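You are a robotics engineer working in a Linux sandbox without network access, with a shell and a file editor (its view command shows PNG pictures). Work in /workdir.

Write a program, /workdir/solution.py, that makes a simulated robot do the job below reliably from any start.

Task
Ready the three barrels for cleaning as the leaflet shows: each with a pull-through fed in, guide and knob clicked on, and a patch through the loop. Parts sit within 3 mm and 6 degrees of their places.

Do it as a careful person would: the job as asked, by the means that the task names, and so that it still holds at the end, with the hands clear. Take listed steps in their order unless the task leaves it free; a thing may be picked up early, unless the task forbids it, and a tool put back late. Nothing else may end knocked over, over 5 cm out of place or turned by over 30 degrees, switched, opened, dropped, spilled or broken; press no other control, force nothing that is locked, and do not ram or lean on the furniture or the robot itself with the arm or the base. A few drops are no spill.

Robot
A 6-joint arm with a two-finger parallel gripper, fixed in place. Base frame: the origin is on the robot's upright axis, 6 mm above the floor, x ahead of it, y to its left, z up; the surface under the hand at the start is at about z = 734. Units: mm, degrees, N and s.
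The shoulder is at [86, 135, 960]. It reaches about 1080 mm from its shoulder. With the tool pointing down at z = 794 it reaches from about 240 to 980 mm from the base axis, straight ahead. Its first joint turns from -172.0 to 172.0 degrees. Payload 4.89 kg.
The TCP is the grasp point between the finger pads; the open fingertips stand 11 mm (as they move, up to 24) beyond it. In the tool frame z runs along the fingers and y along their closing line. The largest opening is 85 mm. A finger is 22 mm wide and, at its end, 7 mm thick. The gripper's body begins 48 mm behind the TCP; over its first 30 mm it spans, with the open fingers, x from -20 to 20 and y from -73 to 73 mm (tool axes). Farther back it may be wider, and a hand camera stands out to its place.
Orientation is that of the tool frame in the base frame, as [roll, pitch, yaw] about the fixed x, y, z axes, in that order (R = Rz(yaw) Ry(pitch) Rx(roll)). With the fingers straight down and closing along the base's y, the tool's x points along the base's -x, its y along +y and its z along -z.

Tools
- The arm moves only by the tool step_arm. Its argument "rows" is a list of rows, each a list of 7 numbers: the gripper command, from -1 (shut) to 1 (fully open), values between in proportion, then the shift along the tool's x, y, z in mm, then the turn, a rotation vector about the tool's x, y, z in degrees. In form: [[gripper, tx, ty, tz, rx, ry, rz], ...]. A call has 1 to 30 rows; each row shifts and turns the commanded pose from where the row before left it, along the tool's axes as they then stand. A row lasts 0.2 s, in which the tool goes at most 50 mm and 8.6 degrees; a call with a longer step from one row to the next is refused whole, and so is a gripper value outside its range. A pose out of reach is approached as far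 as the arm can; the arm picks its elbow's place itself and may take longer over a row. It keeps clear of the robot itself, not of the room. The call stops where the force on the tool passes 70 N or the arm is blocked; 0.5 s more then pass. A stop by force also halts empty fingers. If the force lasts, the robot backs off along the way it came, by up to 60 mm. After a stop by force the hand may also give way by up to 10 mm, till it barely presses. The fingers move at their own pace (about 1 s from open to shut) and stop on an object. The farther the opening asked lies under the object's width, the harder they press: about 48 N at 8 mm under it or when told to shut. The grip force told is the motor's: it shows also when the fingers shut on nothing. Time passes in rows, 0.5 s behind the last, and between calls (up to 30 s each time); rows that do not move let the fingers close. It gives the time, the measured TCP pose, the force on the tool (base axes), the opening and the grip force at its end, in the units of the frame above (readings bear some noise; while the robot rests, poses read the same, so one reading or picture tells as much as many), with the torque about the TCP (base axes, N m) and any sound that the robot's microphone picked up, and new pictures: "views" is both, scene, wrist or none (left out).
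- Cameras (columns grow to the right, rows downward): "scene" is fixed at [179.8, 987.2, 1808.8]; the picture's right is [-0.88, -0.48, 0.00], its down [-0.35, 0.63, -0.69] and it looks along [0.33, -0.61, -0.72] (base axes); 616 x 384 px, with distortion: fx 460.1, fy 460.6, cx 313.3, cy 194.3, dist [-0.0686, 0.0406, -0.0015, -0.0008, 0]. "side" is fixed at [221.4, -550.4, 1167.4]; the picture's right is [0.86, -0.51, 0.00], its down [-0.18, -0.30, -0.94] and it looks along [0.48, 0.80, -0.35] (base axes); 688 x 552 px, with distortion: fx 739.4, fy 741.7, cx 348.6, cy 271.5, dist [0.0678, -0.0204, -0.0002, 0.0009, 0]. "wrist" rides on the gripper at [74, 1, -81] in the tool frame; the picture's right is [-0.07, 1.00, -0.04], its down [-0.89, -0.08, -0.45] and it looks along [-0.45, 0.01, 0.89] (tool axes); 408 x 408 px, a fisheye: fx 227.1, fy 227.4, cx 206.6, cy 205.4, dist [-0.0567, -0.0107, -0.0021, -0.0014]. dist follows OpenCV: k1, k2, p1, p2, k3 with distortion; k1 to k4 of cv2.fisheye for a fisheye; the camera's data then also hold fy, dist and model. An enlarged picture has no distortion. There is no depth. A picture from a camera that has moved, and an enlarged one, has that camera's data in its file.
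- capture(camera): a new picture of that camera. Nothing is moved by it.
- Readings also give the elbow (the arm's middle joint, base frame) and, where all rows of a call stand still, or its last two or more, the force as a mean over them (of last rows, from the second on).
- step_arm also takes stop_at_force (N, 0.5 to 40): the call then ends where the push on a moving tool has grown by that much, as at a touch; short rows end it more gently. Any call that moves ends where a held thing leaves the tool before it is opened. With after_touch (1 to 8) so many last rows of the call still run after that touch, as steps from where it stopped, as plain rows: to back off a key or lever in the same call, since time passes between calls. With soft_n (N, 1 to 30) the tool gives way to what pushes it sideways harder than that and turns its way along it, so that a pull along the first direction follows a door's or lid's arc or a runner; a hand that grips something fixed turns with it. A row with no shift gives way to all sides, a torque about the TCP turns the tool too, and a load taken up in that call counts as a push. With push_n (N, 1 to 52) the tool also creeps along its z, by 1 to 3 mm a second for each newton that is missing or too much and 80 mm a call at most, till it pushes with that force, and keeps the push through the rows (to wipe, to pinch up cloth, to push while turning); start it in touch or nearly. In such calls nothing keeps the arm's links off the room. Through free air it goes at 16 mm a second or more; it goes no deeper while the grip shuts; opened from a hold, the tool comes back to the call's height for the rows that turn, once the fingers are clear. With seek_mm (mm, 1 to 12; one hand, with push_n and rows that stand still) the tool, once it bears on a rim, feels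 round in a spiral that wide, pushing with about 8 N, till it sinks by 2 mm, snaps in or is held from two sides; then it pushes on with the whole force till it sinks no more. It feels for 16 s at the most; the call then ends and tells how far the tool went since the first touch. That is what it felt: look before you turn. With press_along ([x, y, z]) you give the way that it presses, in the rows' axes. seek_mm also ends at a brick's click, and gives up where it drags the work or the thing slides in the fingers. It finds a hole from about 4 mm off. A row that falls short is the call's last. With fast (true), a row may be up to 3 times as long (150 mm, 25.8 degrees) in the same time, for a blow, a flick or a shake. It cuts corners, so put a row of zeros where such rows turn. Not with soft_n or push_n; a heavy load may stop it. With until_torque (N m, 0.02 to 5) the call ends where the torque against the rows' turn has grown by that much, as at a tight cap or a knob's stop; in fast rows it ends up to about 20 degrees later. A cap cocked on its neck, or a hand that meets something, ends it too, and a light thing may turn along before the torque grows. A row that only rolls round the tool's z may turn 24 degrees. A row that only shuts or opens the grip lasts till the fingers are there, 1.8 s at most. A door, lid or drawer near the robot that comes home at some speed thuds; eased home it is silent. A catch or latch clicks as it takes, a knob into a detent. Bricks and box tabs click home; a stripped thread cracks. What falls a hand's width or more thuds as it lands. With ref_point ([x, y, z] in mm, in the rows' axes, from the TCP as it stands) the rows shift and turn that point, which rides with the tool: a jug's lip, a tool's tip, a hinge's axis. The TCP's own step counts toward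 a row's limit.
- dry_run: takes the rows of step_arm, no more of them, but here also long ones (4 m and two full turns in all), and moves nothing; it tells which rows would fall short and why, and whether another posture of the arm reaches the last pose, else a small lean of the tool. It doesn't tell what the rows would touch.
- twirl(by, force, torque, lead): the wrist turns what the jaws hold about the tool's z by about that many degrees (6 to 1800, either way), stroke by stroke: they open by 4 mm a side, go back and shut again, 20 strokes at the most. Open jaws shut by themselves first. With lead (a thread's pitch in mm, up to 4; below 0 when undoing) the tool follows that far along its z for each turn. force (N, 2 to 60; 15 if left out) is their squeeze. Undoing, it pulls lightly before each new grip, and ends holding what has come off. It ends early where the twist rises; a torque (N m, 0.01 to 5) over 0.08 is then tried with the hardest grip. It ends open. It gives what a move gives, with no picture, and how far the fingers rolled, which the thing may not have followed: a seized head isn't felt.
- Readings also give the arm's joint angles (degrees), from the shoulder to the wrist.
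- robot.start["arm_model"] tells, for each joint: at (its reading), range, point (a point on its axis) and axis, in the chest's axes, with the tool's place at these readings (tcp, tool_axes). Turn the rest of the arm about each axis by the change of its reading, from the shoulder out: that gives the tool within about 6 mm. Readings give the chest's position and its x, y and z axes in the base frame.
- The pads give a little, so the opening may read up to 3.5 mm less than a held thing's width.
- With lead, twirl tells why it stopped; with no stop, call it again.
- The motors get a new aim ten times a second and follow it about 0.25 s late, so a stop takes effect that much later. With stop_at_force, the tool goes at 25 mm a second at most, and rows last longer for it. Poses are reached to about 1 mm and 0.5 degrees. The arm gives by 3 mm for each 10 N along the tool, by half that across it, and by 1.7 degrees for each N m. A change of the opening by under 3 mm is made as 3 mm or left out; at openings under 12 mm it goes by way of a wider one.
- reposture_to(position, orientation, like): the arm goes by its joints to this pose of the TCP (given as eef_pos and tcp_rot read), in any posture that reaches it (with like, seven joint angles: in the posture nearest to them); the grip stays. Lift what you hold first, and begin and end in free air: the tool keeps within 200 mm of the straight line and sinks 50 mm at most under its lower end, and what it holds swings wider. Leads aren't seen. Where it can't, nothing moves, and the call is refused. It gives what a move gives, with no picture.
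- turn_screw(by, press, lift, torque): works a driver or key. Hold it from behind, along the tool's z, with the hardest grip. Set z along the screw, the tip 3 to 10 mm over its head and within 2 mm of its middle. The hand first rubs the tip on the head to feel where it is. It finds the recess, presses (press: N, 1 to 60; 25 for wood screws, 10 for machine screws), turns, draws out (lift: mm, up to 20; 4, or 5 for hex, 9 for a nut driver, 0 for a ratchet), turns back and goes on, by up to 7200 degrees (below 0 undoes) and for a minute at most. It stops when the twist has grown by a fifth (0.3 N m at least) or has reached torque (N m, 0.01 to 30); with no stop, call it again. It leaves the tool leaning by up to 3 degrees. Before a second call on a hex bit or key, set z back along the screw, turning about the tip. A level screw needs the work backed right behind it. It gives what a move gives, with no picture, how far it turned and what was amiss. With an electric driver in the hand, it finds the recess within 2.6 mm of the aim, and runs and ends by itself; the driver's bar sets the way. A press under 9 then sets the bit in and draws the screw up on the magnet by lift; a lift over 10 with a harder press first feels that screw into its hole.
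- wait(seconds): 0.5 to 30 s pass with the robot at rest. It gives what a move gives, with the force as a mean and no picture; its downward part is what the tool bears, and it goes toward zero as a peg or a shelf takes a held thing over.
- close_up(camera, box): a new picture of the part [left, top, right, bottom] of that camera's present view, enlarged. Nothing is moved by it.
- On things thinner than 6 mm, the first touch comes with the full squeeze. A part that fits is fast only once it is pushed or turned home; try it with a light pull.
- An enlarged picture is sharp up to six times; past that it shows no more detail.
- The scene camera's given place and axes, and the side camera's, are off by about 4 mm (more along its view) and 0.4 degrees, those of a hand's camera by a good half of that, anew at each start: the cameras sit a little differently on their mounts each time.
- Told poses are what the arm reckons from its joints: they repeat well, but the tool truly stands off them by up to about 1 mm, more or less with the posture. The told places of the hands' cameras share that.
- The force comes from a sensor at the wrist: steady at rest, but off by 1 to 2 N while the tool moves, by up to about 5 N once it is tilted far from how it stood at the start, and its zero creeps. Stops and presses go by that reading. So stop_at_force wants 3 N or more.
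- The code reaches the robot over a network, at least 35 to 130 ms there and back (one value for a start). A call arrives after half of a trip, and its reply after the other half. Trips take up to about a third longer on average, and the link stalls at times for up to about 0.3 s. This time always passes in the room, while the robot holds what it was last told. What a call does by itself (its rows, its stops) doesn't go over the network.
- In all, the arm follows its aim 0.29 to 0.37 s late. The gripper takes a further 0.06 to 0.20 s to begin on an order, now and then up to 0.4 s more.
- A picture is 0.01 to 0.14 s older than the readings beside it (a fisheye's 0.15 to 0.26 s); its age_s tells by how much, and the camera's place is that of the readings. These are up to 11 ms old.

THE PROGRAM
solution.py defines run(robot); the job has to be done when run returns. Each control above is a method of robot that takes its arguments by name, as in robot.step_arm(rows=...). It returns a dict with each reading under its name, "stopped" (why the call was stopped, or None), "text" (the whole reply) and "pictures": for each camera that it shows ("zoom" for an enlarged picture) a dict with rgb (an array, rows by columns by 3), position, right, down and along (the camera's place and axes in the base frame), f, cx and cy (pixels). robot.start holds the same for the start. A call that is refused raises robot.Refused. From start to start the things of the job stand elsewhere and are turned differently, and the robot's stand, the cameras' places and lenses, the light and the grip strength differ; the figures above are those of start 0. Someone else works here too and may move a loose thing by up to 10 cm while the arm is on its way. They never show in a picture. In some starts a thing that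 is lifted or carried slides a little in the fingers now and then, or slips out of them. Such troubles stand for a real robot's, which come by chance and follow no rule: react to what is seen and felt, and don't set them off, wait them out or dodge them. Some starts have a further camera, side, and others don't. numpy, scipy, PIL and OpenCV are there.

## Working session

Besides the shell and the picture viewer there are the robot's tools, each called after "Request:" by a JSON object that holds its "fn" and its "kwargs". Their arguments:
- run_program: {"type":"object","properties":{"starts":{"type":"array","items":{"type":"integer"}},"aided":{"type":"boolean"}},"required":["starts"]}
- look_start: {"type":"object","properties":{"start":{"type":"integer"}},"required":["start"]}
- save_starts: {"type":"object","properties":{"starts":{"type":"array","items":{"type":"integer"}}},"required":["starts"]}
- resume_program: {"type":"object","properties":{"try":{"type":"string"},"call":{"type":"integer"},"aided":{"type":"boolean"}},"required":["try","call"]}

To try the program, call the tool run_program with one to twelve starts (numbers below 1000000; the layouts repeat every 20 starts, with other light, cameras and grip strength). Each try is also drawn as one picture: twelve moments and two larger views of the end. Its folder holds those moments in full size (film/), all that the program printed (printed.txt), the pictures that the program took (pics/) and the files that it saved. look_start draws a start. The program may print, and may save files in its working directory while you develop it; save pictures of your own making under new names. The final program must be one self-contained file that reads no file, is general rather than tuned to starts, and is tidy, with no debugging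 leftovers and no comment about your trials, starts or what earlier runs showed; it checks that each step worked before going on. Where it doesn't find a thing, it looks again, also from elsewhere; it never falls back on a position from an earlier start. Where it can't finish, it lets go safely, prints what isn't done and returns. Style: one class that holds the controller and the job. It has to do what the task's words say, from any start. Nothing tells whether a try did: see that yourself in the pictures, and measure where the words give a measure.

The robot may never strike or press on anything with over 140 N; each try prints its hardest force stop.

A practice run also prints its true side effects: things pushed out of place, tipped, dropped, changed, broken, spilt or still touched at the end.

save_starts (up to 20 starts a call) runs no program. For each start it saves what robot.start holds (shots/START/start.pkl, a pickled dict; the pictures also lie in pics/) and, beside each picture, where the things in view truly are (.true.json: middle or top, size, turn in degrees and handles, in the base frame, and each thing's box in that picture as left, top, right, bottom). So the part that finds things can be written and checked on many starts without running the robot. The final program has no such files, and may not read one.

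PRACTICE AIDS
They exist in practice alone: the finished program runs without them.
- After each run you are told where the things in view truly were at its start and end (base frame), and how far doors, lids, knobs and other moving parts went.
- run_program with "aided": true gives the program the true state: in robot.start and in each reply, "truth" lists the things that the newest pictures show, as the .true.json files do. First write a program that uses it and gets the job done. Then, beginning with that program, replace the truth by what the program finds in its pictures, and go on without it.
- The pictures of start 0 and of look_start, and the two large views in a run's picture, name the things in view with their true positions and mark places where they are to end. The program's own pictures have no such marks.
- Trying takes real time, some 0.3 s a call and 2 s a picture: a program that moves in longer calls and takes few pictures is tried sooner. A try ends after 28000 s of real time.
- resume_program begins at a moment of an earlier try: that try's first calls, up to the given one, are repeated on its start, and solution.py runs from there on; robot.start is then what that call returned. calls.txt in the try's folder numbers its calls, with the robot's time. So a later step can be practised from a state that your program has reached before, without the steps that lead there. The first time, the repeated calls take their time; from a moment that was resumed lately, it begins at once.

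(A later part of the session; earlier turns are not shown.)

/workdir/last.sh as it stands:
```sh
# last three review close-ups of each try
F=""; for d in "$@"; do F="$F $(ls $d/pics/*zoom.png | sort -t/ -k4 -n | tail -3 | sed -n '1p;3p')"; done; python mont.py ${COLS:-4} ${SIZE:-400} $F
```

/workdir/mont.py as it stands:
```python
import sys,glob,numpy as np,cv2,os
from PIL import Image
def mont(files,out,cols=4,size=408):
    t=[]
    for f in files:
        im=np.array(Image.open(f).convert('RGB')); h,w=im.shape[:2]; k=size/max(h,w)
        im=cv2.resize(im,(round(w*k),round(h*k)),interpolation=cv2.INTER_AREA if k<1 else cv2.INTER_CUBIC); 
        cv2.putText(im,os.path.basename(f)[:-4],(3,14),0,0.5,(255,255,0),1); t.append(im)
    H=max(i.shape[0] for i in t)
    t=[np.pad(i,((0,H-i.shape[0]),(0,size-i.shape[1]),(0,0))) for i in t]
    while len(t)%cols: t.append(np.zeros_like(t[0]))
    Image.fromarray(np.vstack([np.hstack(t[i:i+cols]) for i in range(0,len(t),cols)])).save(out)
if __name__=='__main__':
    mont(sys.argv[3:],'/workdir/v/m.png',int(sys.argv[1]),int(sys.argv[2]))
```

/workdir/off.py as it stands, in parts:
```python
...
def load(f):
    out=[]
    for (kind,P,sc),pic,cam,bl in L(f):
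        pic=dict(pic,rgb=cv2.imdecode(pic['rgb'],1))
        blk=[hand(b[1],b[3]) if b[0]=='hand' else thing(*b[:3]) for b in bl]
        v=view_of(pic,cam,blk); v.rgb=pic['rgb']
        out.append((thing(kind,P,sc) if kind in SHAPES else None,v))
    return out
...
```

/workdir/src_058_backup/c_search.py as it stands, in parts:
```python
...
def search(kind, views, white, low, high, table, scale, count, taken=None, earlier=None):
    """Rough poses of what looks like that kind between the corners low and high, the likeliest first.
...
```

```bash
cd /workdir && for d in runs/053*; do n=${d##*start}; python - $d $n <<'E'
import sys,json,re
d,n=sys.argv[1],int(sys.argv[2]); l=[l for l in open(d+'/log.txt') if 'calib' in l][-1]
s=float(re.search(r'\] (\d\.\d\d\d) ',l)[1]); T=[t for f in ('wrist','scene') for t in json.load(open('shots/%d/pics/000_%s.true.json'%(n%20,f)))['things']]
g=lambda k:[t['size'] for t in T if t['name']==k][0]
print(n,s,'%.1f %.1f %.1f'%(g('cleaning stand')[0]/s,g('cleaning stand')[2]/s,max(g('pistol barrel'))/s))
E
done; sed -e 's/^PL=.*/PL=dict(b=(-17.1,40.95),r=(8.3,45.9),p=(149.5,46.1),g=(86.3,45.9),k=(-150,45.9))/; s/\/346/\/347.3/' chk.py > chk2.py; python chk2.py < ends.txt
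```

```text
113 1.004 346.6 48.8 200.2
114 1.058 346.9 49.1 200.4
115 0.907 346.2 48.5 199.6
116 1.011 347.2 49.5 200.8
117 1.034 347.2 49.3 200.2
118 0.91 346.2 48.4 200.0
119 0.968 346.1 48.6 199.4
120 0.974 347.0 49.3 200.2
121 0.936 346.2 49.1 199.8
123 0.917 347.9 49.1 200.7
124 0.917 345.7 49.1 199.6
125 1.024 347.7 48.8 200.2
126 1.034 True b 1.6 g 1.6 r 1.6 k 2.7 p 1.5 knobs [-0.2  1.4 -2.1] [ 0.9  0.1 -2.1] [ 1.1 -1.3 -2.1]
127 0.965 True b 1.8 g 1.0 r 2.2 k 3.1 p 1.2 knobs [-0.2 -1.7 -2.6] [ 0.   0.9 -2.6] [-0.4  0.3 -2.6]
128 0.942 True b 1.3 g 1.4 r 2.8 k 3.1 p 1.3 knobs [ 2.2 -0.1 -2.1] [-0.2 -0.6 -2.1] [-0.4  0.7 -2.1]
129 0.930 True b 1.4 g 1.9 r 2.5 k 2.3 p 1.6 knobs [-0.1  1.1 -1.9] [-1.2  0.2 -1.9] [-0.1  1.2 -1.9]
130 0.913 True b 1.2 g 1.4 r 2.0 k 1.8 p 2.0 knobs [ 0.2 -0.5 -1.5] [-0.2  0.5 -1.5] [-0.8  0.4 -1.5]
131 0.910 True b 1.1 g 1.0 r 0.9 k 2.4 p 1.4 knobs [ 1.4 -1.2 -1.5] [ 0.2 -1.2 -1.5] [ 0.1  1.8 -1.5]
132 0.927 True b 1.1 g 1.1 r 1.4 k 2.1 p 0.9 knobs [ 0.7  0.4 -1.8] [ 1.1  0.3 -1.8] [-0.5  0.3 -1.8]
133 1.002 True b 1.0 g 1.1 r 2.1 k 3.0 p 1.1 knobs [ 1.7  0.5 -2.4] [ 0.   0.6 -2.4] [ 0.6  1.4 -2.4]
134 1.057 True b 1.9 g 1.9 r 2.5 k 2.1 p 1.7 knobs [-0.1 -1.3 -1.6] [-0.2 -0.6 -1.6] [-1.2  0.2 -1.6]
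135 0.904 True b 1.8 g 1.4 r 2.3 k 2.1 p 1.4 knobs [ 1.4 -0.8 -1.3] [ 0.7 -0.  -1.3] [-0.7 -1.  -1.3]
136 1.011 True b 1.4 g 1.7 r 2.0 k 2.0 p 1.3 knobs [-0.8 -0.9 -1.6] [-0.3  0.4 -1.6] [-1.2 -0.2 -1.6]
137 1.034 True b 1.0 g 1.3 r 2.3 k 2.4 p 1.2 knobs [-0.1  0.6 -2.1] [-0.5 -0.2 -2.1] [-0.5  1.  -2.1]
138 0.907 True b 1.4 g 1.1 r 2.2 k 2.8 p 1.2 knobs [-0.4  0.8 -1.4] [ 0.3  2.4 -1.4] [ 1.4  1.1 -1.4]
139 0.965 True b 1.3 g 1.2 r 2.2 k 2.1 p 1.4 knobs [ 1.1 -0.5 -1.6] [ 0.7 -0.5 -1.6] [ 1.2 -0.5 -1.6]
b mean [-0.43 -0.24 -0.15] sd [0.71 0.69 0.32] max xy 1.8
g mean [-0.58 -0.29  0.37] sd [0.69 0.64 0.28] max xy 1.9
r mean [-0.03 -0.1  -1.49] sd [0.82 0.68 0.44] max xy 1.9
k mean [ 0.16  0.12 -1.85] sd [0.82 0.9  0.38] max xy 2.4
p mean [-0.35 -0.02  0.1 ] sd [0.75 0.66 0.27] max xy 2.0
```

Request:
{"fn": "run_program", "kwargs": {"starts": [140,141,142,143,144,145,161,162,163,164]}}

```text
start 140: the program ran to its end; ended at 1191 s after 791 calls; force stops 0; side effects: none; picture: runs/060_start140/film.png
truly, at the start (base frame, mm): cleaning stand middle [753.0, 162.0, 758.0], turned -103.0 degrees; pistol barrel middle [667.0, 471.0, 757.0], turned -86.0 degrees; pull-through middle [557.0, 161.0, 757.0], turned 1.0 degrees; rolled patch middle [569.0, -37.0, 768.0], turned -85.0 degrees; pistol barrel middle [710.0, 472.0, 757.0], turned -92.0 degrees; pull-through middle [585.0, 161.0, 757.0], turned -179.0 degrees; rolled patch middle [588.0, -95.0, 768.0], turned 24.0 degrees; pistol barrel middle [772.0, 492.0, 757.0], turned -84.0 degrees; pull-through middle [616.0, 162.0, 757.0], turned 1.0 degrees; rolled patch middle [611.0, -145.0, 768.0], turned 24.0 degrees; bore guide middle [657.0, -105.0, 753.0], turned -81.0 degrees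; pull knob middle [578.0, 479.0, 754.0], turned 124.0 degrees; bore guide middle [707.0, -97.0, 753.0], turned -81.0 degrees; pull knob middle [570.0, 423.0, 754.0], turned 170.0 degrees; bore guide middle [757.0, -89.0, 753.0], turned -81.0 degrees; pull knob middle [561.0, 366.0, 754.0], turned 170.0 degrees
truly, at the end (base frame, mm): cleaning stand middle [753.0, 162.0, 758.0], turned -103.0 degrees; pistol barrel middle [807.0, 168.0, 774.0], turned -102.0 degrees; pull-through middle [801.0, 143.0, 777.0], turned -12.0 degrees; rolled patch middle [721.0, 20.0, 779.0], turned -85.0 degrees; pistol barrel middle [756.0, 179.0, 774.0], turned -102.0 degrees; pull-through middle [751.0, 154.0, 777.0], turned 167.0 degrees; rolled patch middle [670.0, 31.0, 779.0], turned 21.0 degrees; pistol barrel middle [706.0, 190.0, 774.0], turned -103.0 degrees; pull-through middle [701.0, 165.0, 777.0], turned -12.0 degrees; rolled patch middle [771.0, 9.0, 779.0], turned 27.0 degrees; bore guide middle [785.0, 70.0, 779.0], turned 172.0 degrees; pull knob middle [735.0, 315.0, 777.0], turned 116.0 degrees; bore guide middle [735.0, 81.0, 779.0], turned -113.0 degrees; pull knob middle [784.0, 304.0, 777.0], turned 90.0 degrees; bore guide middle [684.0, 92.0, 779.0], turned -173.0 degrees; pull knob middle [834.0, 293.0, 777.0], turned 141.0 degrees

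start 141: the program ran to its end; ended at 1173 s after 758 calls; force stops 0; side effects: none; picture: runs/060_start141/film.png
truly, at the start (base frame, mm): cleaning stand middle [815.0, 237.0, 762.0], turned -90.0 degrees; pistol barrel middle [763.0, 555.0, 761.0], turned -98.0 degrees; pull-through middle [655.0, 202.0, 761.0], turned 2.0 degrees; rolled patch middle [643.0, 11.0, 771.0], turned -120.0 degrees; pistol barrel middle [812.0, 548.0, 761.0], turned -98.0 degrees; pull-through middle [684.0, 203.0, 761.0], turned 2.0 degrees; rolled patch middle [641.0, -27.0, 771.0], turned -168.0 degrees; pistol barrel middle [861.0, 541.0, 761.0], turned -98.0 degrees; pull-through middle [712.0, 204.0, 761.0], turned 2.0 degrees; rolled patch middle [643.0, -67.0, 771.0], turned 56.0 degrees; bore guide middle [734.0, -115.0, 756.0], turned 120.0 degrees; pull knob middle [622.0, 560.0, 757.0], turned 179.0 degrees; bore guide middle [781.0, -88.0, 756.0], turned 120.0 degrees; pull knob middle [621.0, 515.0, 757.0], turned 179.0 degrees; bore guide middle [829.0, -60.0, 756.0], turned 120.0 degrees; pull knob middle [620.0, 433.0, 757.0], turned 179.0 degrees
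truly, at the end (base frame, mm): cleaning stand middle [815.0, 237.0, 762.0], turned -90.0 degrees; pistol barrel middle [865.0, 253.0, 777.0], turned -90.0 degrees; pull-through middle [864.0, 229.0, 780.0], turned 0.0 degrees; rolled patch middle [816.0, 97.0, 782.0], turned -120.0 degrees; pistol barrel middle [816.0, 253.0, 777.0], turned -90.0 degrees; pull-through middle [816.0, 229.0, 780.0], turned 0.0 degrees; rolled patch middle [865.0, 98.0, 782.0], turned -166.0 degrees; pistol barrel middle [766.0, 252.0, 777.0], turned -90.0 degrees; pull-through middle [766.0, 228.0, 780.0], turned 1.0 degrees; rolled patch middle [766.0, 98.0, 782.0], turned 51.0 degrees; bore guide middle [865.0, 157.0, 782.0], turned -82.0 degrees; pull knob middle [766.0, 376.0, 780.0], turned 18.0 degrees; bore guide middle [815.0, 157.0, 782.0], turned -35.0 degrees; pull knob middle [817.0, 377.0, 780.0], turned 41.0 degrees; bore guide middle [766.0, 156.0, 782.0], turned -137.0 degrees; pull knob middle [865.0, 377.0, 780.0], turned 128.0 degrees

start 142: the program ran to its end; ended at 1086 s after 748 calls; force stops 0; side effects: none; picture: runs/060_start142/film.png
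truly, at the start (base frame, mm): cleaning stand middle [841.0, 234.0, 756.0], turned -91.0 degrees; pistol barrel middle [811.0, 560.0, 755.0], turned -92.0 degrees; pull-through middle [663.0, 246.0, 756.0], turned -179.0 degrees; rolled patch middle [708.0, -11.0, 767.0], turned -132.0 degrees; pistol barrel middle [872.0, 544.0, 755.0], turned -88.0 degrees; pull-through middle [696.0, 247.0, 756.0], turned 1.0 degrees; rolled patch middle [709.0, -35.0, 767.0], turned 89.0 degrees; pistol barrel middle [923.0, 557.0, 755.0], turned -92.0 degrees; pull-through middle [729.0, 247.0, 756.0], turned 1.0 degrees; rolled patch middle [726.0, -96.0, 767.0], turned -158.0 degrees; bore guide middle [659.0, 584.0, 749.0], turned -168.0 degrees; pull knob middle [798.0, -38.0, 752.0], turned 18.0 degrees; bore guide middle [670.0, 529.0, 749.0], turned -168.0 degrees; pull knob middle [855.0, -29.0, 752.0], turned 100.0 degrees; bore guide middle [681.0, 474.0, 749.0], turned -168.0 degrees; pull knob middle [912.0, -21.0, 752.0], turned 100.0 degrees
truly, at the end (base frame, mm): cleaning stand middle [841.0, 234.0, 756.0], turned -91.0 degrees; pistol barrel middle [897.0, 252.0, 773.0], turned -91.0 degrees; pull-through middle [897.0, 224.0, 777.0], turned 178.0 degrees; rolled patch middle [892.0, 75.0, 779.0], turned -136.0 degrees; pistol barrel middle [841.0, 252.0, 773.0], turned -91.0 degrees; pull-through middle [840.0, 225.0, 777.0], turned -1.0 degrees; rolled patch middle [838.0, 77.0, 779.0], turned 87.0 degrees; pistol barrel middle [786.0, 254.0, 773.0], turned -91.0 degrees; pull-through middle [785.0, 226.0, 777.0], turned -1.0 degrees; rolled patch middle [782.0, 78.0, 779.0], turned -162.0 degrees; bore guide middle [783.0, 145.0, 779.0], turned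 -81.0 degrees; pull knob middle [900.0, 391.0, 777.0], turned 67.0 degrees; bore guide middle [839.0, 143.0, 779.0], turned 180.0 degrees; pull knob middle [844.0, 391.0, 777.0], turned 94.0 degrees; bore guide middle [894.0, 143.0, 779.0], turned -80.0 degrees; pull knob middle [788.0, 392.0, 777.0], turned 97.0 degrees

start 143: the program ran to its end; ended at 1198 s after 826 calls; force stops 0; side effects: none; picture: runs/060_start143/film.png
truly, at the start (base frame, mm): cleaning stand middle [792.0, 230.0, 766.0], turned -79.0 degrees; pistol barrel middle [688.0, 510.0, 764.0], turned -76.0 degrees; pull-through middle [606.0, 156.0, 765.0], turned 2.0 degrees; rolled patch middle [697.0, -60.0, 775.0], turned 39.0 degrees; pistol barrel middle [735.0, 522.0, 764.0], turned -76.0 degrees; pull-through middle [635.0, 157.0, 765.0], turned 2.0 degrees; rolled patch middle [698.0, -84.0, 775.0], turned 176.0 degrees; pistol barrel middle [783.0, 533.0, 764.0], turned -76.0 degrees; pull-through middle [663.0, 158.0, 765.0], turned 2.0 degrees; rolled patch middle [695.0, -141.0, 775.0], turned -44.0 degrees; bore guide middle [813.0, -119.0, 761.0], turned 83.0 degrees; pull knob middle [611.0, 551.0, 762.0], turned -177.0 degrees; bore guide middle [866.0, -105.0, 760.0], turned -81.0 degrees; pull knob middle [614.0, 488.0, 762.0], turned -177.0 degrees; bore guide middle [920.0, -96.0, 760.0], turned -81.0 degrees; pull knob middle [617.0, 426.0, 762.0], turned -177.0 degrees
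truly, at the end (base frame, mm): cleaning stand middle [792.0, 231.0, 766.0], turned -79.0 degrees; pistol barrel middle [838.0, 256.0, 780.0], turned -79.0 degrees; pull-through middle [842.0, 233.0, 784.0], turned 12.0 degrees; rolled patch middle [867.0, 106.0, 785.0], turned 42.0 degrees; pistol barrel middle [790.0, 246.0, 780.0], turned -79.0 degrees; pull-through middle [795.0, 223.0, 784.0], turned 12.0 degrees; rolled patch middle [819.0, 96.0, 785.0], turned 176.0 degrees; pistol barrel middle [741.0, 237.0, 780.0], turned -78.0 degrees; pull-through middle [746.0, 215.0, 784.0], turned 12.0 degrees; rolled patch middle [772.0, 87.0, 785.0], turned -45.0 degrees; bore guide middle [856.0, 163.0, 786.0], turned -133.0 degrees; pull knob middle [716.0, 357.0, 783.0], turned 149.0 degrees; bore guide middle [808.0, 153.0, 786.0], turned 10.0 degrees; pull knob middle [767.0, 366.0, 783.0], turned 159.0 degrees; bore guide middle [760.0, 144.0, 786.0], turned -88.0 degrees; pull knob middle [815.0, 376.0, 783.0], turned 176.0 degrees
Mishap: the pull-through has slid in the fingers.
Mishap: the pull-through does not go into the bore.

start 144: the program ran to its end; ended at 1063 s after 758 calls; force stops 0; side effects: none; picture: runs/060_start144/film.png
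truly, at the start (base frame, mm): cleaning stand middle [860.0, 193.0, 761.0], turned -82.0 degrees; pistol barrel middle [827.0, 490.0, 760.0], turned -75.0 degrees; pull-through middle [683.0, 161.0, 761.0], turned 176.0 degrees; rolled patch middle [705.0, -62.0, 771.0], turned -66.0 degrees; pistol barrel middle [874.0, 502.0, 760.0], turned -75.0 degrees; pull-through middle [711.0, 159.0, 761.0], turned 176.0 degrees; rolled patch middle [662.0, -109.0, 771.0], turned 178.0 degrees; pistol barrel middle [921.0, 515.0, 760.0], turned -75.0 degrees; pull-through middle [740.0, 157.0, 761.0], turned -4.0 degrees; rolled patch middle [692.0, -125.0, 771.0], turned 16.0 degrees; bore guide middle [709.0, 615.0, 757.0], turned 8.0 degrees; pull knob middle [777.0, -114.0, 758.0], turned 124.0 degrees; bore guide middle [716.0, 562.0, 757.0], turned 6.0 degrees; pull knob middle [828.0, -81.0, 758.0], turned 124.0 degrees; bore guide middle [723.0, 509.0, 757.0], turned 8.0 degrees; pull knob middle [878.0, -48.0, 758.0], turned 124.0 degrees
truly, at the end (base frame, mm): cleaning stand middle [860.0, 193.0, 761.0], turned -82.0 degrees; pistol barrel middle [906.0, 215.0, 776.0], turned -83.0 degrees; pull-through middle [910.0, 192.0, 780.0], turned -173.0 degrees; rolled patch middle [830.0, 51.0, 781.0], turned -67.0 degrees; pistol barrel middle [857.0, 208.0, 776.0], turned -82.0 degrees; pull-through middle [860.0, 185.0, 780.0], turned -173.0 degrees; rolled patch middle [925.0, 65.0, 781.0], turned 179.0 degrees; pistol barrel middle [809.0, 202.0, 776.0], turned -82.0 degrees; pull-through middle [812.0, 179.0, 780.0], turned 9.0 degrees; rolled patch middle [878.0, 58.0, 781.0], turned 16.0 degrees; bore guide middle [822.0, 109.0, 781.0], turned -168.0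 degrees; pull knob middle [891.0, 335.0, 779.0], turned 158.0 degrees; bore guide middle [870.0, 115.0, 781.0], turned -110.0 degrees; pull knob middle [841.0, 329.0, 779.0], turned 163.0 degrees; bore guide middle [918.0, 121.0, 781.0], turned -136.0 degrees; pull knob middle [792.0, 322.0, 779.0], turned 166.0 degrees

start 145: the program ran to its end; ended at 1126 s after 732 calls; force stops 0; side effects: none; picture: runs/060_start145/film.png
truly, at the start (base frame, mm): cleaning stand middle [843.0, 253.0, 774.0], turned -83.0 degrees; pistol barrel middle [801.0, 574.0, 773.0], turned -88.0 degrees; pull-through middle [657.0, 264.0, 774.0], turned -177.0 degrees; rolled patch middle [666.0, 67.0, 785.0], turned 42.0 degrees; pistol barrel middle [855.0, 576.0, 773.0], turned -88.0 degrees; pull-through middle [690.0, 265.0, 774.0], turned 3.0 degrees; rolled patch middle [648.0, 8.0, 785.0], turned 19.0 degrees; pistol barrel middle [910.0, 577.0, 773.0], turned -88.0 degrees; pull-through middle [721.0, 267.0, 774.0], turned 3.0 degrees; rolled patch middle [663.0, -34.0, 785.0], turned -168.0 degrees; bore guide middle [751.0, -86.0, 769.0], turned -76.0 degrees; pull knob middle [685.0, 611.0, 769.0], turned -1.0 degrees; bore guide middle [682.0, 499.0, 769.0], turned -159.0 degrees; pull knob middle [683.0, 555.0, 769.0], turned -1.0 degrees; bore guide middle [848.0, -43.0, 769.0], turned -56.0 degrees; pull knob middle [800.0, -64.0, 769.0], turned 115.0 degrees
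truly, at the end (base frame, mm): cleaning stand middle [843.0, 253.0, 774.0], turned -83.0 degrees; pistol barrel middle [895.0, 277.0, 791.0], turned -83.0 degrees; pull-through middle [898.0, 251.0, 795.0], turned -174.0 degrees; rolled patch middle [807.0, 96.0, 796.0], turned 40.0 degrees; pistol barrel middle [840.0, 272.0, 791.0], turned -83.0 degrees; pull-through middle [844.0, 245.0, 795.0], turned 7.0 degrees; rolled patch middle [913.0, 108.0, 796.0], turned 21.0 degrees; pistol barrel middle [786.0, 265.0, 791.0], turned -84.0 degrees; pull-through middle [790.0, 238.0, 795.0], turned 7.0 degrees; rolled patch middle [860.0, 102.0, 796.0], turned -166.0 degrees; bore guide middle [907.0, 172.0, 796.0], turned -28.0 degrees; pull knob middle [772.0, 399.0, 794.0], turned 137.0 degrees; bore guide middle [798.0, 160.0, 796.0], turned -27.0 degrees; pull knob middle [825.0, 406.0, 794.0], turned 142.0 degrees; bore guide middle [852.0, 167.0, 796.0], turned -48.0 degrees; pull knob middle [880.0, 412.0, 794.0], turned 53.0 degrees

start 161: the program ran to its end; ended at 1032 s after 702 calls; force stops 0; side effects: none; picture: runs/060_start161/film.png
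truly, at the start (base frame, mm): cleaning stand middle [815.0, 237.0, 762.0], turned -90.0 degrees; pistol barrel middle [763.0, 555.0, 761.0], turned -98.0 degrees; pull-through middle [655.0, 202.0, 761.0], turned 2.0 degrees; rolled patch middle [643.0, 11.0, 771.0], turned -120.0 degrees; pistol barrel middle [812.0, 548.0, 761.0], turned -98.0 degrees; pull-through middle [684.0, 203.0, 761.0], turned 2.0 degrees; rolled patch middle [641.0, -27.0, 771.0], turned -168.0 degrees; pistol barrel middle [861.0, 541.0, 761.0], turned -98.0 degrees; pull-through middle [712.0, 204.0, 761.0], turned 2.0 degrees; rolled patch middle [643.0, -67.0, 771.0], turned 56.0 degrees; bore guide middle [734.0, -115.0, 756.0], turned 120.0 degrees; pull knob middle [622.0, 560.0, 757.0], turned 179.0 degrees; bore guide middle [781.0, -88.0, 756.0], turned 120.0 degrees; pull knob middle [621.0, 516.0, 757.0], turned 179.0 degrees; bore guide middle [829.0, -60.0, 756.0], turned 120.0 degrees; pull knob middle [620.0, 433.0, 757.0], turned 179.0 degrees
truly, at the end (base frame, mm): cleaning stand middle [815.0, 237.0, 762.0], turned -90.0 degrees; pistol barrel middle [865.0, 253.0, 777.0], turned -90.0 degrees; pull-through middle [865.0, 230.0, 780.0], turned 1.0 degrees; rolled patch middle [816.0, 98.0, 782.0], turned -118.0 degrees; pistol barrel middle [816.0, 253.0, 777.0], turned -90.0 degrees; pull-through middle [815.0, 229.0, 780.0], turned 0.0 degrees; rolled patch middle [865.0, 98.0, 782.0], turned -166.0 degrees; pistol barrel middle [766.0, 253.0, 777.0], turned -90.0 degrees; pull-through middle [766.0, 229.0, 780.0], turned 1.0 degrees; rolled patch middle [766.0, 98.0, 782.0], turned 54.0 degrees; bore guide middle [865.0, 157.0, 782.0], turned -59.0 degrees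; pull knob middle [766.0, 376.0, 780.0], turned 173.0 degrees; bore guide middle [815.0, 157.0, 782.0], turned -155.0 degrees; pull knob middle [816.0, 377.0, 780.0], turned 99.0 degrees; bore guide middle [766.0, 157.0, 782.0], turned -27.0 degrees; pull knob middle [865.0, 377.0, 780.0], turned 64.0 degrees

start 162: the program ran to its end; ended at 1071 s after 720 calls; force stops 0; side effects: none; picture: runs/060_start162/film.png
truly, at the start (base frame, mm): cleaning stand middle [841.0, 234.0, 756.0], turned -91.0 degrees; pistol barrel middle [811.0, 560.0, 755.0], turned -92.0 degrees; pull-through middle [663.0, 246.0, 756.0], turned -179.0 degrees; rolled patch middle [708.0, -11.0, 767.0], turned -132.0 degrees; pistol barrel middle [872.0, 544.0, 755.0], turned -88.0 degrees; pull-through middle [696.0, 247.0, 756.0], turned 1.0 degrees; rolled patch middle [709.0, -35.0, 767.0], turned 89.0 degrees; pistol barrel middle [923.0, 557.0, 755.0], turned -92.0 degrees; pull-through middle [729.0, 247.0, 756.0], turned 1.0 degrees; rolled patch middle [726.0, -96.0, 767.0], turned -158.0 degrees; bore guide middle [659.0, 584.0, 749.0], turned -168.0 degrees; pull knob middle [798.0, -38.0, 752.0], turned 18.0 degrees; bore guide middle [670.0, 529.0, 749.0], turned -168.0 degrees; pull knob middle [855.0, -29.0, 752.0], turned 100.0 degrees; bore guide middle [681.0, 474.0, 749.0], turned -168.0 degrees; pull knob middle [912.0, -21.0, 752.0], turned 100.0 degrees
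truly, at the end (base frame, mm): cleaning stand middle [841.0, 234.0, 756.0], turned -91.0 degrees; pistol barrel middle [897.0, 252.0, 773.0], turned -91.0 degrees; pull-through middle [896.0, 225.0, 777.0], turned 178.0 degrees; rolled patch middle [892.0, 76.0, 779.0], turned -135.0 degrees; pistol barrel middle [841.0, 253.0, 773.0], turned -91.0 degrees; pull-through middle [840.0, 225.0, 777.0], turned 0.0 degrees; rolled patch middle [837.0, 77.0, 779.0], turned 87.0 degrees; pistol barrel middle [786.0, 254.0, 773.0], turned -91.0 degrees; pull-through middle [785.0, 226.0, 777.0], turned -1.0 degrees; rolled patch middle [781.0, 77.0, 779.0], turned -158.0 degrees; bore guide middle [783.0, 145.0, 779.0], turned -78.0 degrees; pull knob middle [900.0, 391.0, 777.0], turned 159.0 degrees; bore guide middle [839.0, 144.0, 779.0], turned -79.0 degrees; pull knob middle [843.0, 392.0, 777.0], turned 99.0 degrees; bore guide middle [895.0, 143.0, 779.0], turned -164.0 degrees; pull knob middle [789.0, 393.0, 777.0], turned 143.0 degrees

start 163: the program ran to its end; ended at 1100 s after 731 calls; force stops 0; side effects: none; picture: runs/060_start163/film.png
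truly, at the start (base frame, mm): cleaning stand middle [792.0, 230.0, 766.0], turned -79.0 degrees; pistol barrel middle [688.0, 510.0, 764.0], turned -76.0 degrees; pull-through middle [606.0, 156.0, 765.0], turned 2.0 degrees; rolled patch middle [697.0, -60.0, 775.0], turned 39.0 degrees; pistol barrel middle [735.0, 522.0, 764.0], turned -76.0 degrees; pull-through middle [635.0, 157.0, 765.0], turned 2.0 degrees; rolled patch middle [698.0, -84.0, 775.0], turned 176.0 degrees; pistol barrel middle [783.0, 533.0, 764.0], turned -76.0 degrees; pull-through middle [663.0, 158.0, 765.0], turned 2.0 degrees; rolled patch middle [695.0, -141.0, 775.0], turned -44.0 degrees; bore guide middle [813.0, -119.0, 761.0], turned 83.0 degrees; pull knob middle [611.0, 551.0, 762.0], turned -177.0 degrees; bore guide middle [866.0, -105.0, 760.0], turned -81.0 degrees; pull knob middle [614.0, 488.0, 762.0], turned -177.0 degrees; bore guide middle [920.0, -96.0, 760.0], turned -81.0 degrees; pull knob middle [617.0, 426.0, 762.0], turned -177.0 degrees
truly, at the end (base frame, mm): cleaning stand middle [792.0, 230.0, 766.0], turned -79.0 degrees; pistol barrel middle [837.0, 256.0, 780.0], turned -79.0 degrees; pull-through middle [842.0, 233.0, 784.0], turned 12.0 degrees; rolled patch middle [867.0, 106.0, 785.0], turned 42.0 degrees; pistol barrel middle [789.0, 246.0, 780.0], turned -79.0 degrees; pull-through middle [795.0, 223.0, 784.0], turned 12.0 degrees; rolled patch middle [819.0, 96.0, 785.0], turned 174.0 degrees; pistol barrel middle [741.0, 236.0, 780.0], turned -78.0 degrees; pull-through middle [746.0, 214.0, 784.0], turned 12.0 degrees; rolled patch middle [772.0, 86.0, 785.0], turned -43.0 degrees; bore guide middle [855.0, 163.0, 786.0], turned -3.0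 degrees; pull knob middle [716.0, 356.0, 783.0], turned 155.0 degrees; bore guide middle [808.0, 153.0, 786.0], turned -57.0 degrees; pull knob middle [766.0, 365.0, 783.0], turned 140.0 degrees; bore guide middle [760.0, 143.0, 786.0], turned -5.0 degrees; pull knob middle [814.0, 376.0, 783.0], turned 47.0 degrees

start 164: the program ran to its end; ended at 1015 s after 695 calls; force stops 0; side effects: none; picture: runs/060_start164/film.png
truly, at the start (base frame, mm): cleaning stand middle [860.0, 193.0, 761.0], turned -82.0 degrees; pistol barrel middle [827.0, 490.0, 760.0], turned -75.0 degrees; pull-through middle [683.0, 161.0, 761.0], turned 176.0 degrees; rolled patch middle [705.0, -62.0, 771.0], turned -66.0 degrees; pistol barrel middle [874.0, 503.0, 760.0], turned -75.0 degrees; pull-through middle [711.0, 159.0, 761.0], turned 176.0 degrees; rolled patch middle [662.0, -109.0, 771.0], turned 178.0 degrees; pistol barrel middle [921.0, 515.0, 760.0], turned -75.0 degrees; pull-through middle [740.0, 157.0, 761.0], turned -4.0 degrees; rolled patch middle [692.0, -125.0, 771.0], turned 16.0 degrees; bore guide middle [708.0, 616.0, 757.0], turned 8.0 degrees; pull knob middle [777.0, -114.0, 758.0], turned 124.0 degrees; bore guide middle [716.0, 562.0, 757.0], turned 6.0 degrees; pull knob middle [828.0, -81.0, 758.0], turned 124.0 degrees; bore guide middle [723.0, 509.0, 757.0], turned 8.0 degrees; pull knob middle [878.0, -48.0, 758.0], turned 124.0 degrees
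truly, at the end (base frame, mm): cleaning stand middle [860.0, 193.0, 761.0], turned -82.0 degrees; pistol barrel middle [906.0, 214.0, 776.0], turned -82.0 degrees; pull-through middle [910.0, 191.0, 780.0], turned -173.0 degrees; rolled patch middle [830.0, 51.0, 781.0], turned -67.0 degrees; pistol barrel middle [857.0, 209.0, 776.0], turned -82.0 degrees; pull-through middle [860.0, 185.0, 780.0], turned -173.0 degrees; rolled patch middle [926.0, 65.0, 781.0], turned 179.0 degrees; pistol barrel middle [810.0, 202.0, 776.0], turned -82.0 degrees; pull-through middle [813.0, 178.0, 780.0], turned 8.0 degrees; rolled patch middle [878.0, 58.0, 781.0], turned 17.0 degrees; bore guide middle [822.0, 108.0, 781.0], turned -169.0 degrees; pull knob middle [891.0, 334.0, 779.0], turned 108.0 degrees; bore guide middle [870.0, 115.0, 781.0], turned -148.0 degrees; pull knob middle [840.0, 328.0, 779.0], turned 44.0 degrees; bore guide middle [919.0, 121.0, 781.0], turned -42.0 degrees; pull knob middle [793.0, 321.0, 779.0], turned 88.0 degrees
```

```bash
cd /workdir && cat > ends2.txt <<'E'
140 753 162 758 -103 807 168 774 801 143 777 721 20 779 756 179 774 751 154 777 670 31 779 706 190 774 701 165 777 771 9 779 785 70 779 735 315 777 735 81 779 784 304 777 684 92 779 834 293 777
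141 815 237 762 -90 865 253 777 864 229 780 816 97 782 816 253 777 816 229 780 865 98 782 766 252 777 766 228 780 766 98 782 865 157 782 766 376 780 815 157 782 817 377 780 766 156 782 865 377 780
142 841 234 756 -91 897 252 773 897 224 777 892 75 779 841 252 773 840 225 777 838 77 779 786 254 773 785 226 777 782 78 779 783 145 779 900 391 777 839 143 779 844 391 777 894 143 779 788 392 777
143 792 231 766 -79 838 256 780 842 233 784 867 106 785 790 246 780 795 223 784 819 96 785 741 237 780 746 215 784 772 87 785 856 163 786 716 357 783 808 153 786 767 366 783 760 144 786 815 376 783
144 860 193 761 -82 906 215 776 910 192 780 830 51 781 857 208 776 860 185 780 925 65 781 809 202 776 812 179 780 878 58 781 822 109 781 891 335 779 870 115 781 841 329 779 918 121 781 792 322 779
145 843 253 774 -83 895 277 791 898 251 795 807 96 796 840 272 791 844 245 795 913 108 796 786 265 791 790 238 795 860 102 796 907 172 796 772 399 794 798 160 796 825 406 794 852 167 796 880 412 794
161 815 237 762 -90 865 253 777 865 230 780 816 98 782 816 253 777 815 229 780 865 98 782 766 253 777 766 229 780 766 98 782 865 157 782 766 376 780 815 157 782 816 377 780 766 157 782 865 377 780
162 841 234 756 -91 897 252 773 896 225 777 892 76 779 841 253 773 840 225 777 837 77 779 786 254 773 785 226 777 781 77 779 783 145 779 900 391 777 839 144 779 843 392 777 895 143 779 789 393 777
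163 792 230 766 -79 837 256 780 842 233 784 867 106 785 789 246 780 795 223 784 819 96 785 741 236 780 746 214 784 772 86 785 855 163 786 716 356 783 808 153 786 766 365 783 760 143 786 814 376 783
164 860 193 761 -82 906 214 776 910 191 780 830 51 781 857 209 776 860 185 780 926 65 781 810 202 776 813 178 780 878 58 781 822 108 781 891 334 779 870 115 781 840 328 779 919 121 781 793 321 779
E
python chk2.py < ends2.txt; COLS=6 SIZE=300 bash last.sh runs/060*; cmp solution.py runs/060_start164/solution.py && cmp solution.py runs/058_start126/solution.py && echo same; grep -n "^class \|print(" solution.py
```

```text
140 0.973 True b 1.0 g 1.2 r 1.9 k 2.1 p 1.0 knobs [ 0.6  0.5 -1.8] [ 0.6 -0.7 -1.8] [ 0.5 -1.  -1.8]
141 0.933 True b 1.1 g 0.8 r 2.4 k 2.8 p 1.1 knobs [ 0.9  0.4 -2. ] [-0.1  2.  -2. ] [-0.1  0.6 -2. ]
142 1.054 True b 1.2 g 1.4 r 1.8 k 2.0 p 1.5 knobs [-0.1 -0.  -1.6] [ 1.  -0.3 -1.6] [ 1.2 -0.5 -1.6]
143 0.919 True b 1.8 g 1.1 r 2.3 k 3.4 p 1.3 knobs [-0.6 -1.5 -2.7] [ 0.5  1.7 -2.7] [ 0.   2.1 -2.7]
144 0.913 True b 1.1 g 0.9 r 1.3 k 2.6 p 1.3 knobs [ 0.3  1.2 -1.5] [-0.4 -0.8 -1.5] [ 0.1 -2.1 -1.5]
145 1.025 True b 1.9 g 2.1 r 1.0 k 2.1 p 1.7 knobs [ 0.7  0.2 -1.9] [-0.3 -0.6 -1.9] [-0.   0.5 -1.9]
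161 0.933 True b 1.1 g 0.7 r 2.2 k 2.3 p 0.9 knobs [ 0.9  0.6 -2. ] [-0.1  1.2 -2. ] [ 0.   0.9 -2. ]
162 1.054 True b 1.3 g 1.3 r 1.9 k 2.2 p 1.4 knobs [-0.2 -0.3 -1.6] [ 0.1 -1.6 -1.6] [ 0.3  0.2 -1.6]
163 0.919 True b 1.6 g 1.2 r 2.3 k 3.4 p 1.3 knobs [-0.8 -1.  -2.7] [ 0.3  1.2 -2.7] [-1.   1.8 -2.7]
164 0.913 True b 1.1 g 1.0 r 1.6 k 2.4 p 0.8 knobs [ 1.3  1.3 -1.5] [ 0.5 -1.7 -1.5] [ 1.1 -1.  -1.5]
b mean [-0.33  0.02 -0.35] sd [0.61 0.65 0.42] max xy 1.9
g mean [-0.5  -0.05  0.28] sd [0.58 0.49 0.18] max xy 2.1
r mean [ 0.11  0.12 -1.42] sd [0.56 0.73 0.52] max xy 1.6
k mean [ 0.24  0.11 -1.92] sd [0.57 1.15 0.41] max xy 2.1
p mean [-0.31 -0.05 -0.11] sd [0.54 0.64 0.4 ] max xy 1.7
same
660:class Mishap(Exception):
684:class Job:
1615:        print(f'Mishap: {mishap}.')
1639:            print('Not done: the hand is not clear.')
1643:                print(f'Not done: {kind} in {missing} of the {len(LANES)} lanes.')
```

View /workdir/v/m.png

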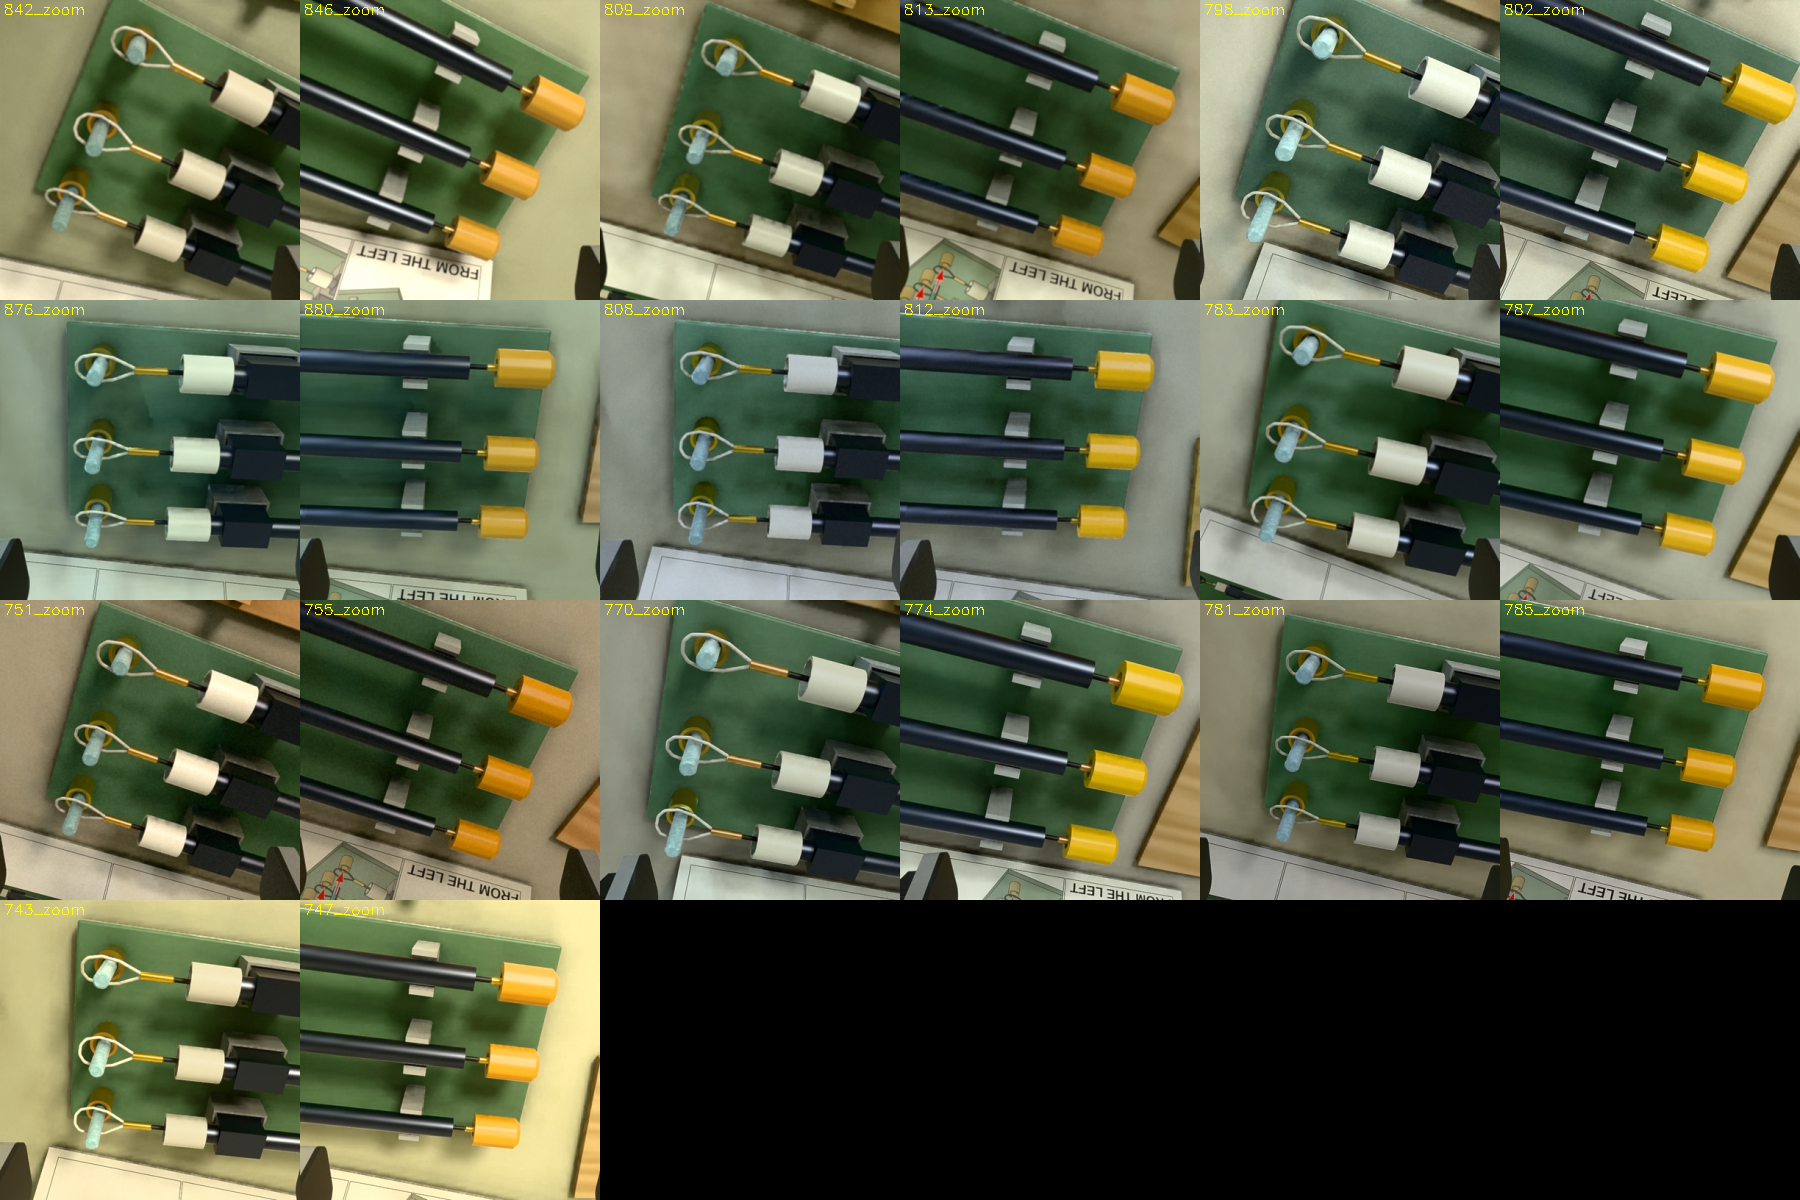

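```bash
cd /workdir && python - <<'E'
import json,numpy as np,glob,re
from scipy.optimize import linprog
# heights: each reported z = table + scale*h(kind) +-0.5 ; bound the knob's sag below the bore axis over all layouts
K=['b','r','p']*3+['g','k']*3; rows={}
for l in open('ends.txt').readlines()+open('ends2.txt').readlines():
    v=np.array(l.split(),float); rows[int(v[0])%20]=v
kinds=['s','top','b','g','k','p']; N=len(rows); A=[];B=[]
for i,(n,v) in enumerate(sorted(rows.items())):
    T=[t for f in ('wrist','scene') for t in json.load(open('shots/%d/pics/000_%s.true.json'%(n,f)))['things'] if t['name']=='cleaning stand'][0]; s=T['size'][0]/346.8
    obs=[(None,T['foot_top_z'][0]),('top',T['foot_top_z'][1]),('s',v[3])]+[(k,z) for k,z in zip(K,v[7::3]) if k!='r']
    if n==3: print('layout 3',sorted(set(obs),key=lambda o:o[1]))
    for k,z in set(obs):
        a=np.zeros(N+len(kinds)+1); a[i]=1
        if k: a[N+kinds.index(k)]=s
        for sg in (1,-1): r=sg*a; r[-1]=-1; A.append(r); B.append(sg*z)
c=np.zeros(N+7); c[-1]=1; r=linprog(c,A,B,bounds=(None,None)); print('worst residual with one height per kind: %.2f'%r.x[-1],dict(zip(kinds,r.x[N:].round(2))))
for kind in ('knob','barrel'):
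    E=np.array([[float(x) for g in re.findall(r'\[(.*?)\]',l) for x in g.split()] for f in glob.glob('runs/05[137]*/log.txt') for l in open(f) if 'AT '+kind in l])
    print(kind,len(E),'mean',E.mean(0).round(2),'sd',E.std(0).round(2),'max',abs(E).max(0))
E
```

```text
layout 3 [(None, 743.0), ('s', np.float64(766.0)), ('b', np.float64(780.0)), ('k', np.float64(783.0)), ('p', np.float64(785.0)), ('g', np.float64(786.0)), ('top', 788.0)]
worst residual with one height per kind: 0.44 {'s': np.float64(24.45), 'top': np.float64(48.95), 'b': np.float64(40.63), 'g': np.float64(46.25), 'k': np.float64(43.61), 'p': np.float64(45.97)}
knob 67 mean [ 0.41 -0.15  0.62  0.    0.22 -0.07] sd [0.65 0.68 0.23 0.   0.12 0.2 ] max [2.  1.9 1.1 0.  0.5 0.6]
barrel 73 mean [-0.05  0.02  0.15 -0.19  0.04 -0.08] sd [0.34 0.45 0.18 0.19 0.07 0.24] max [0.7 1.1 0.5 0.6 0.2 0.7]
```

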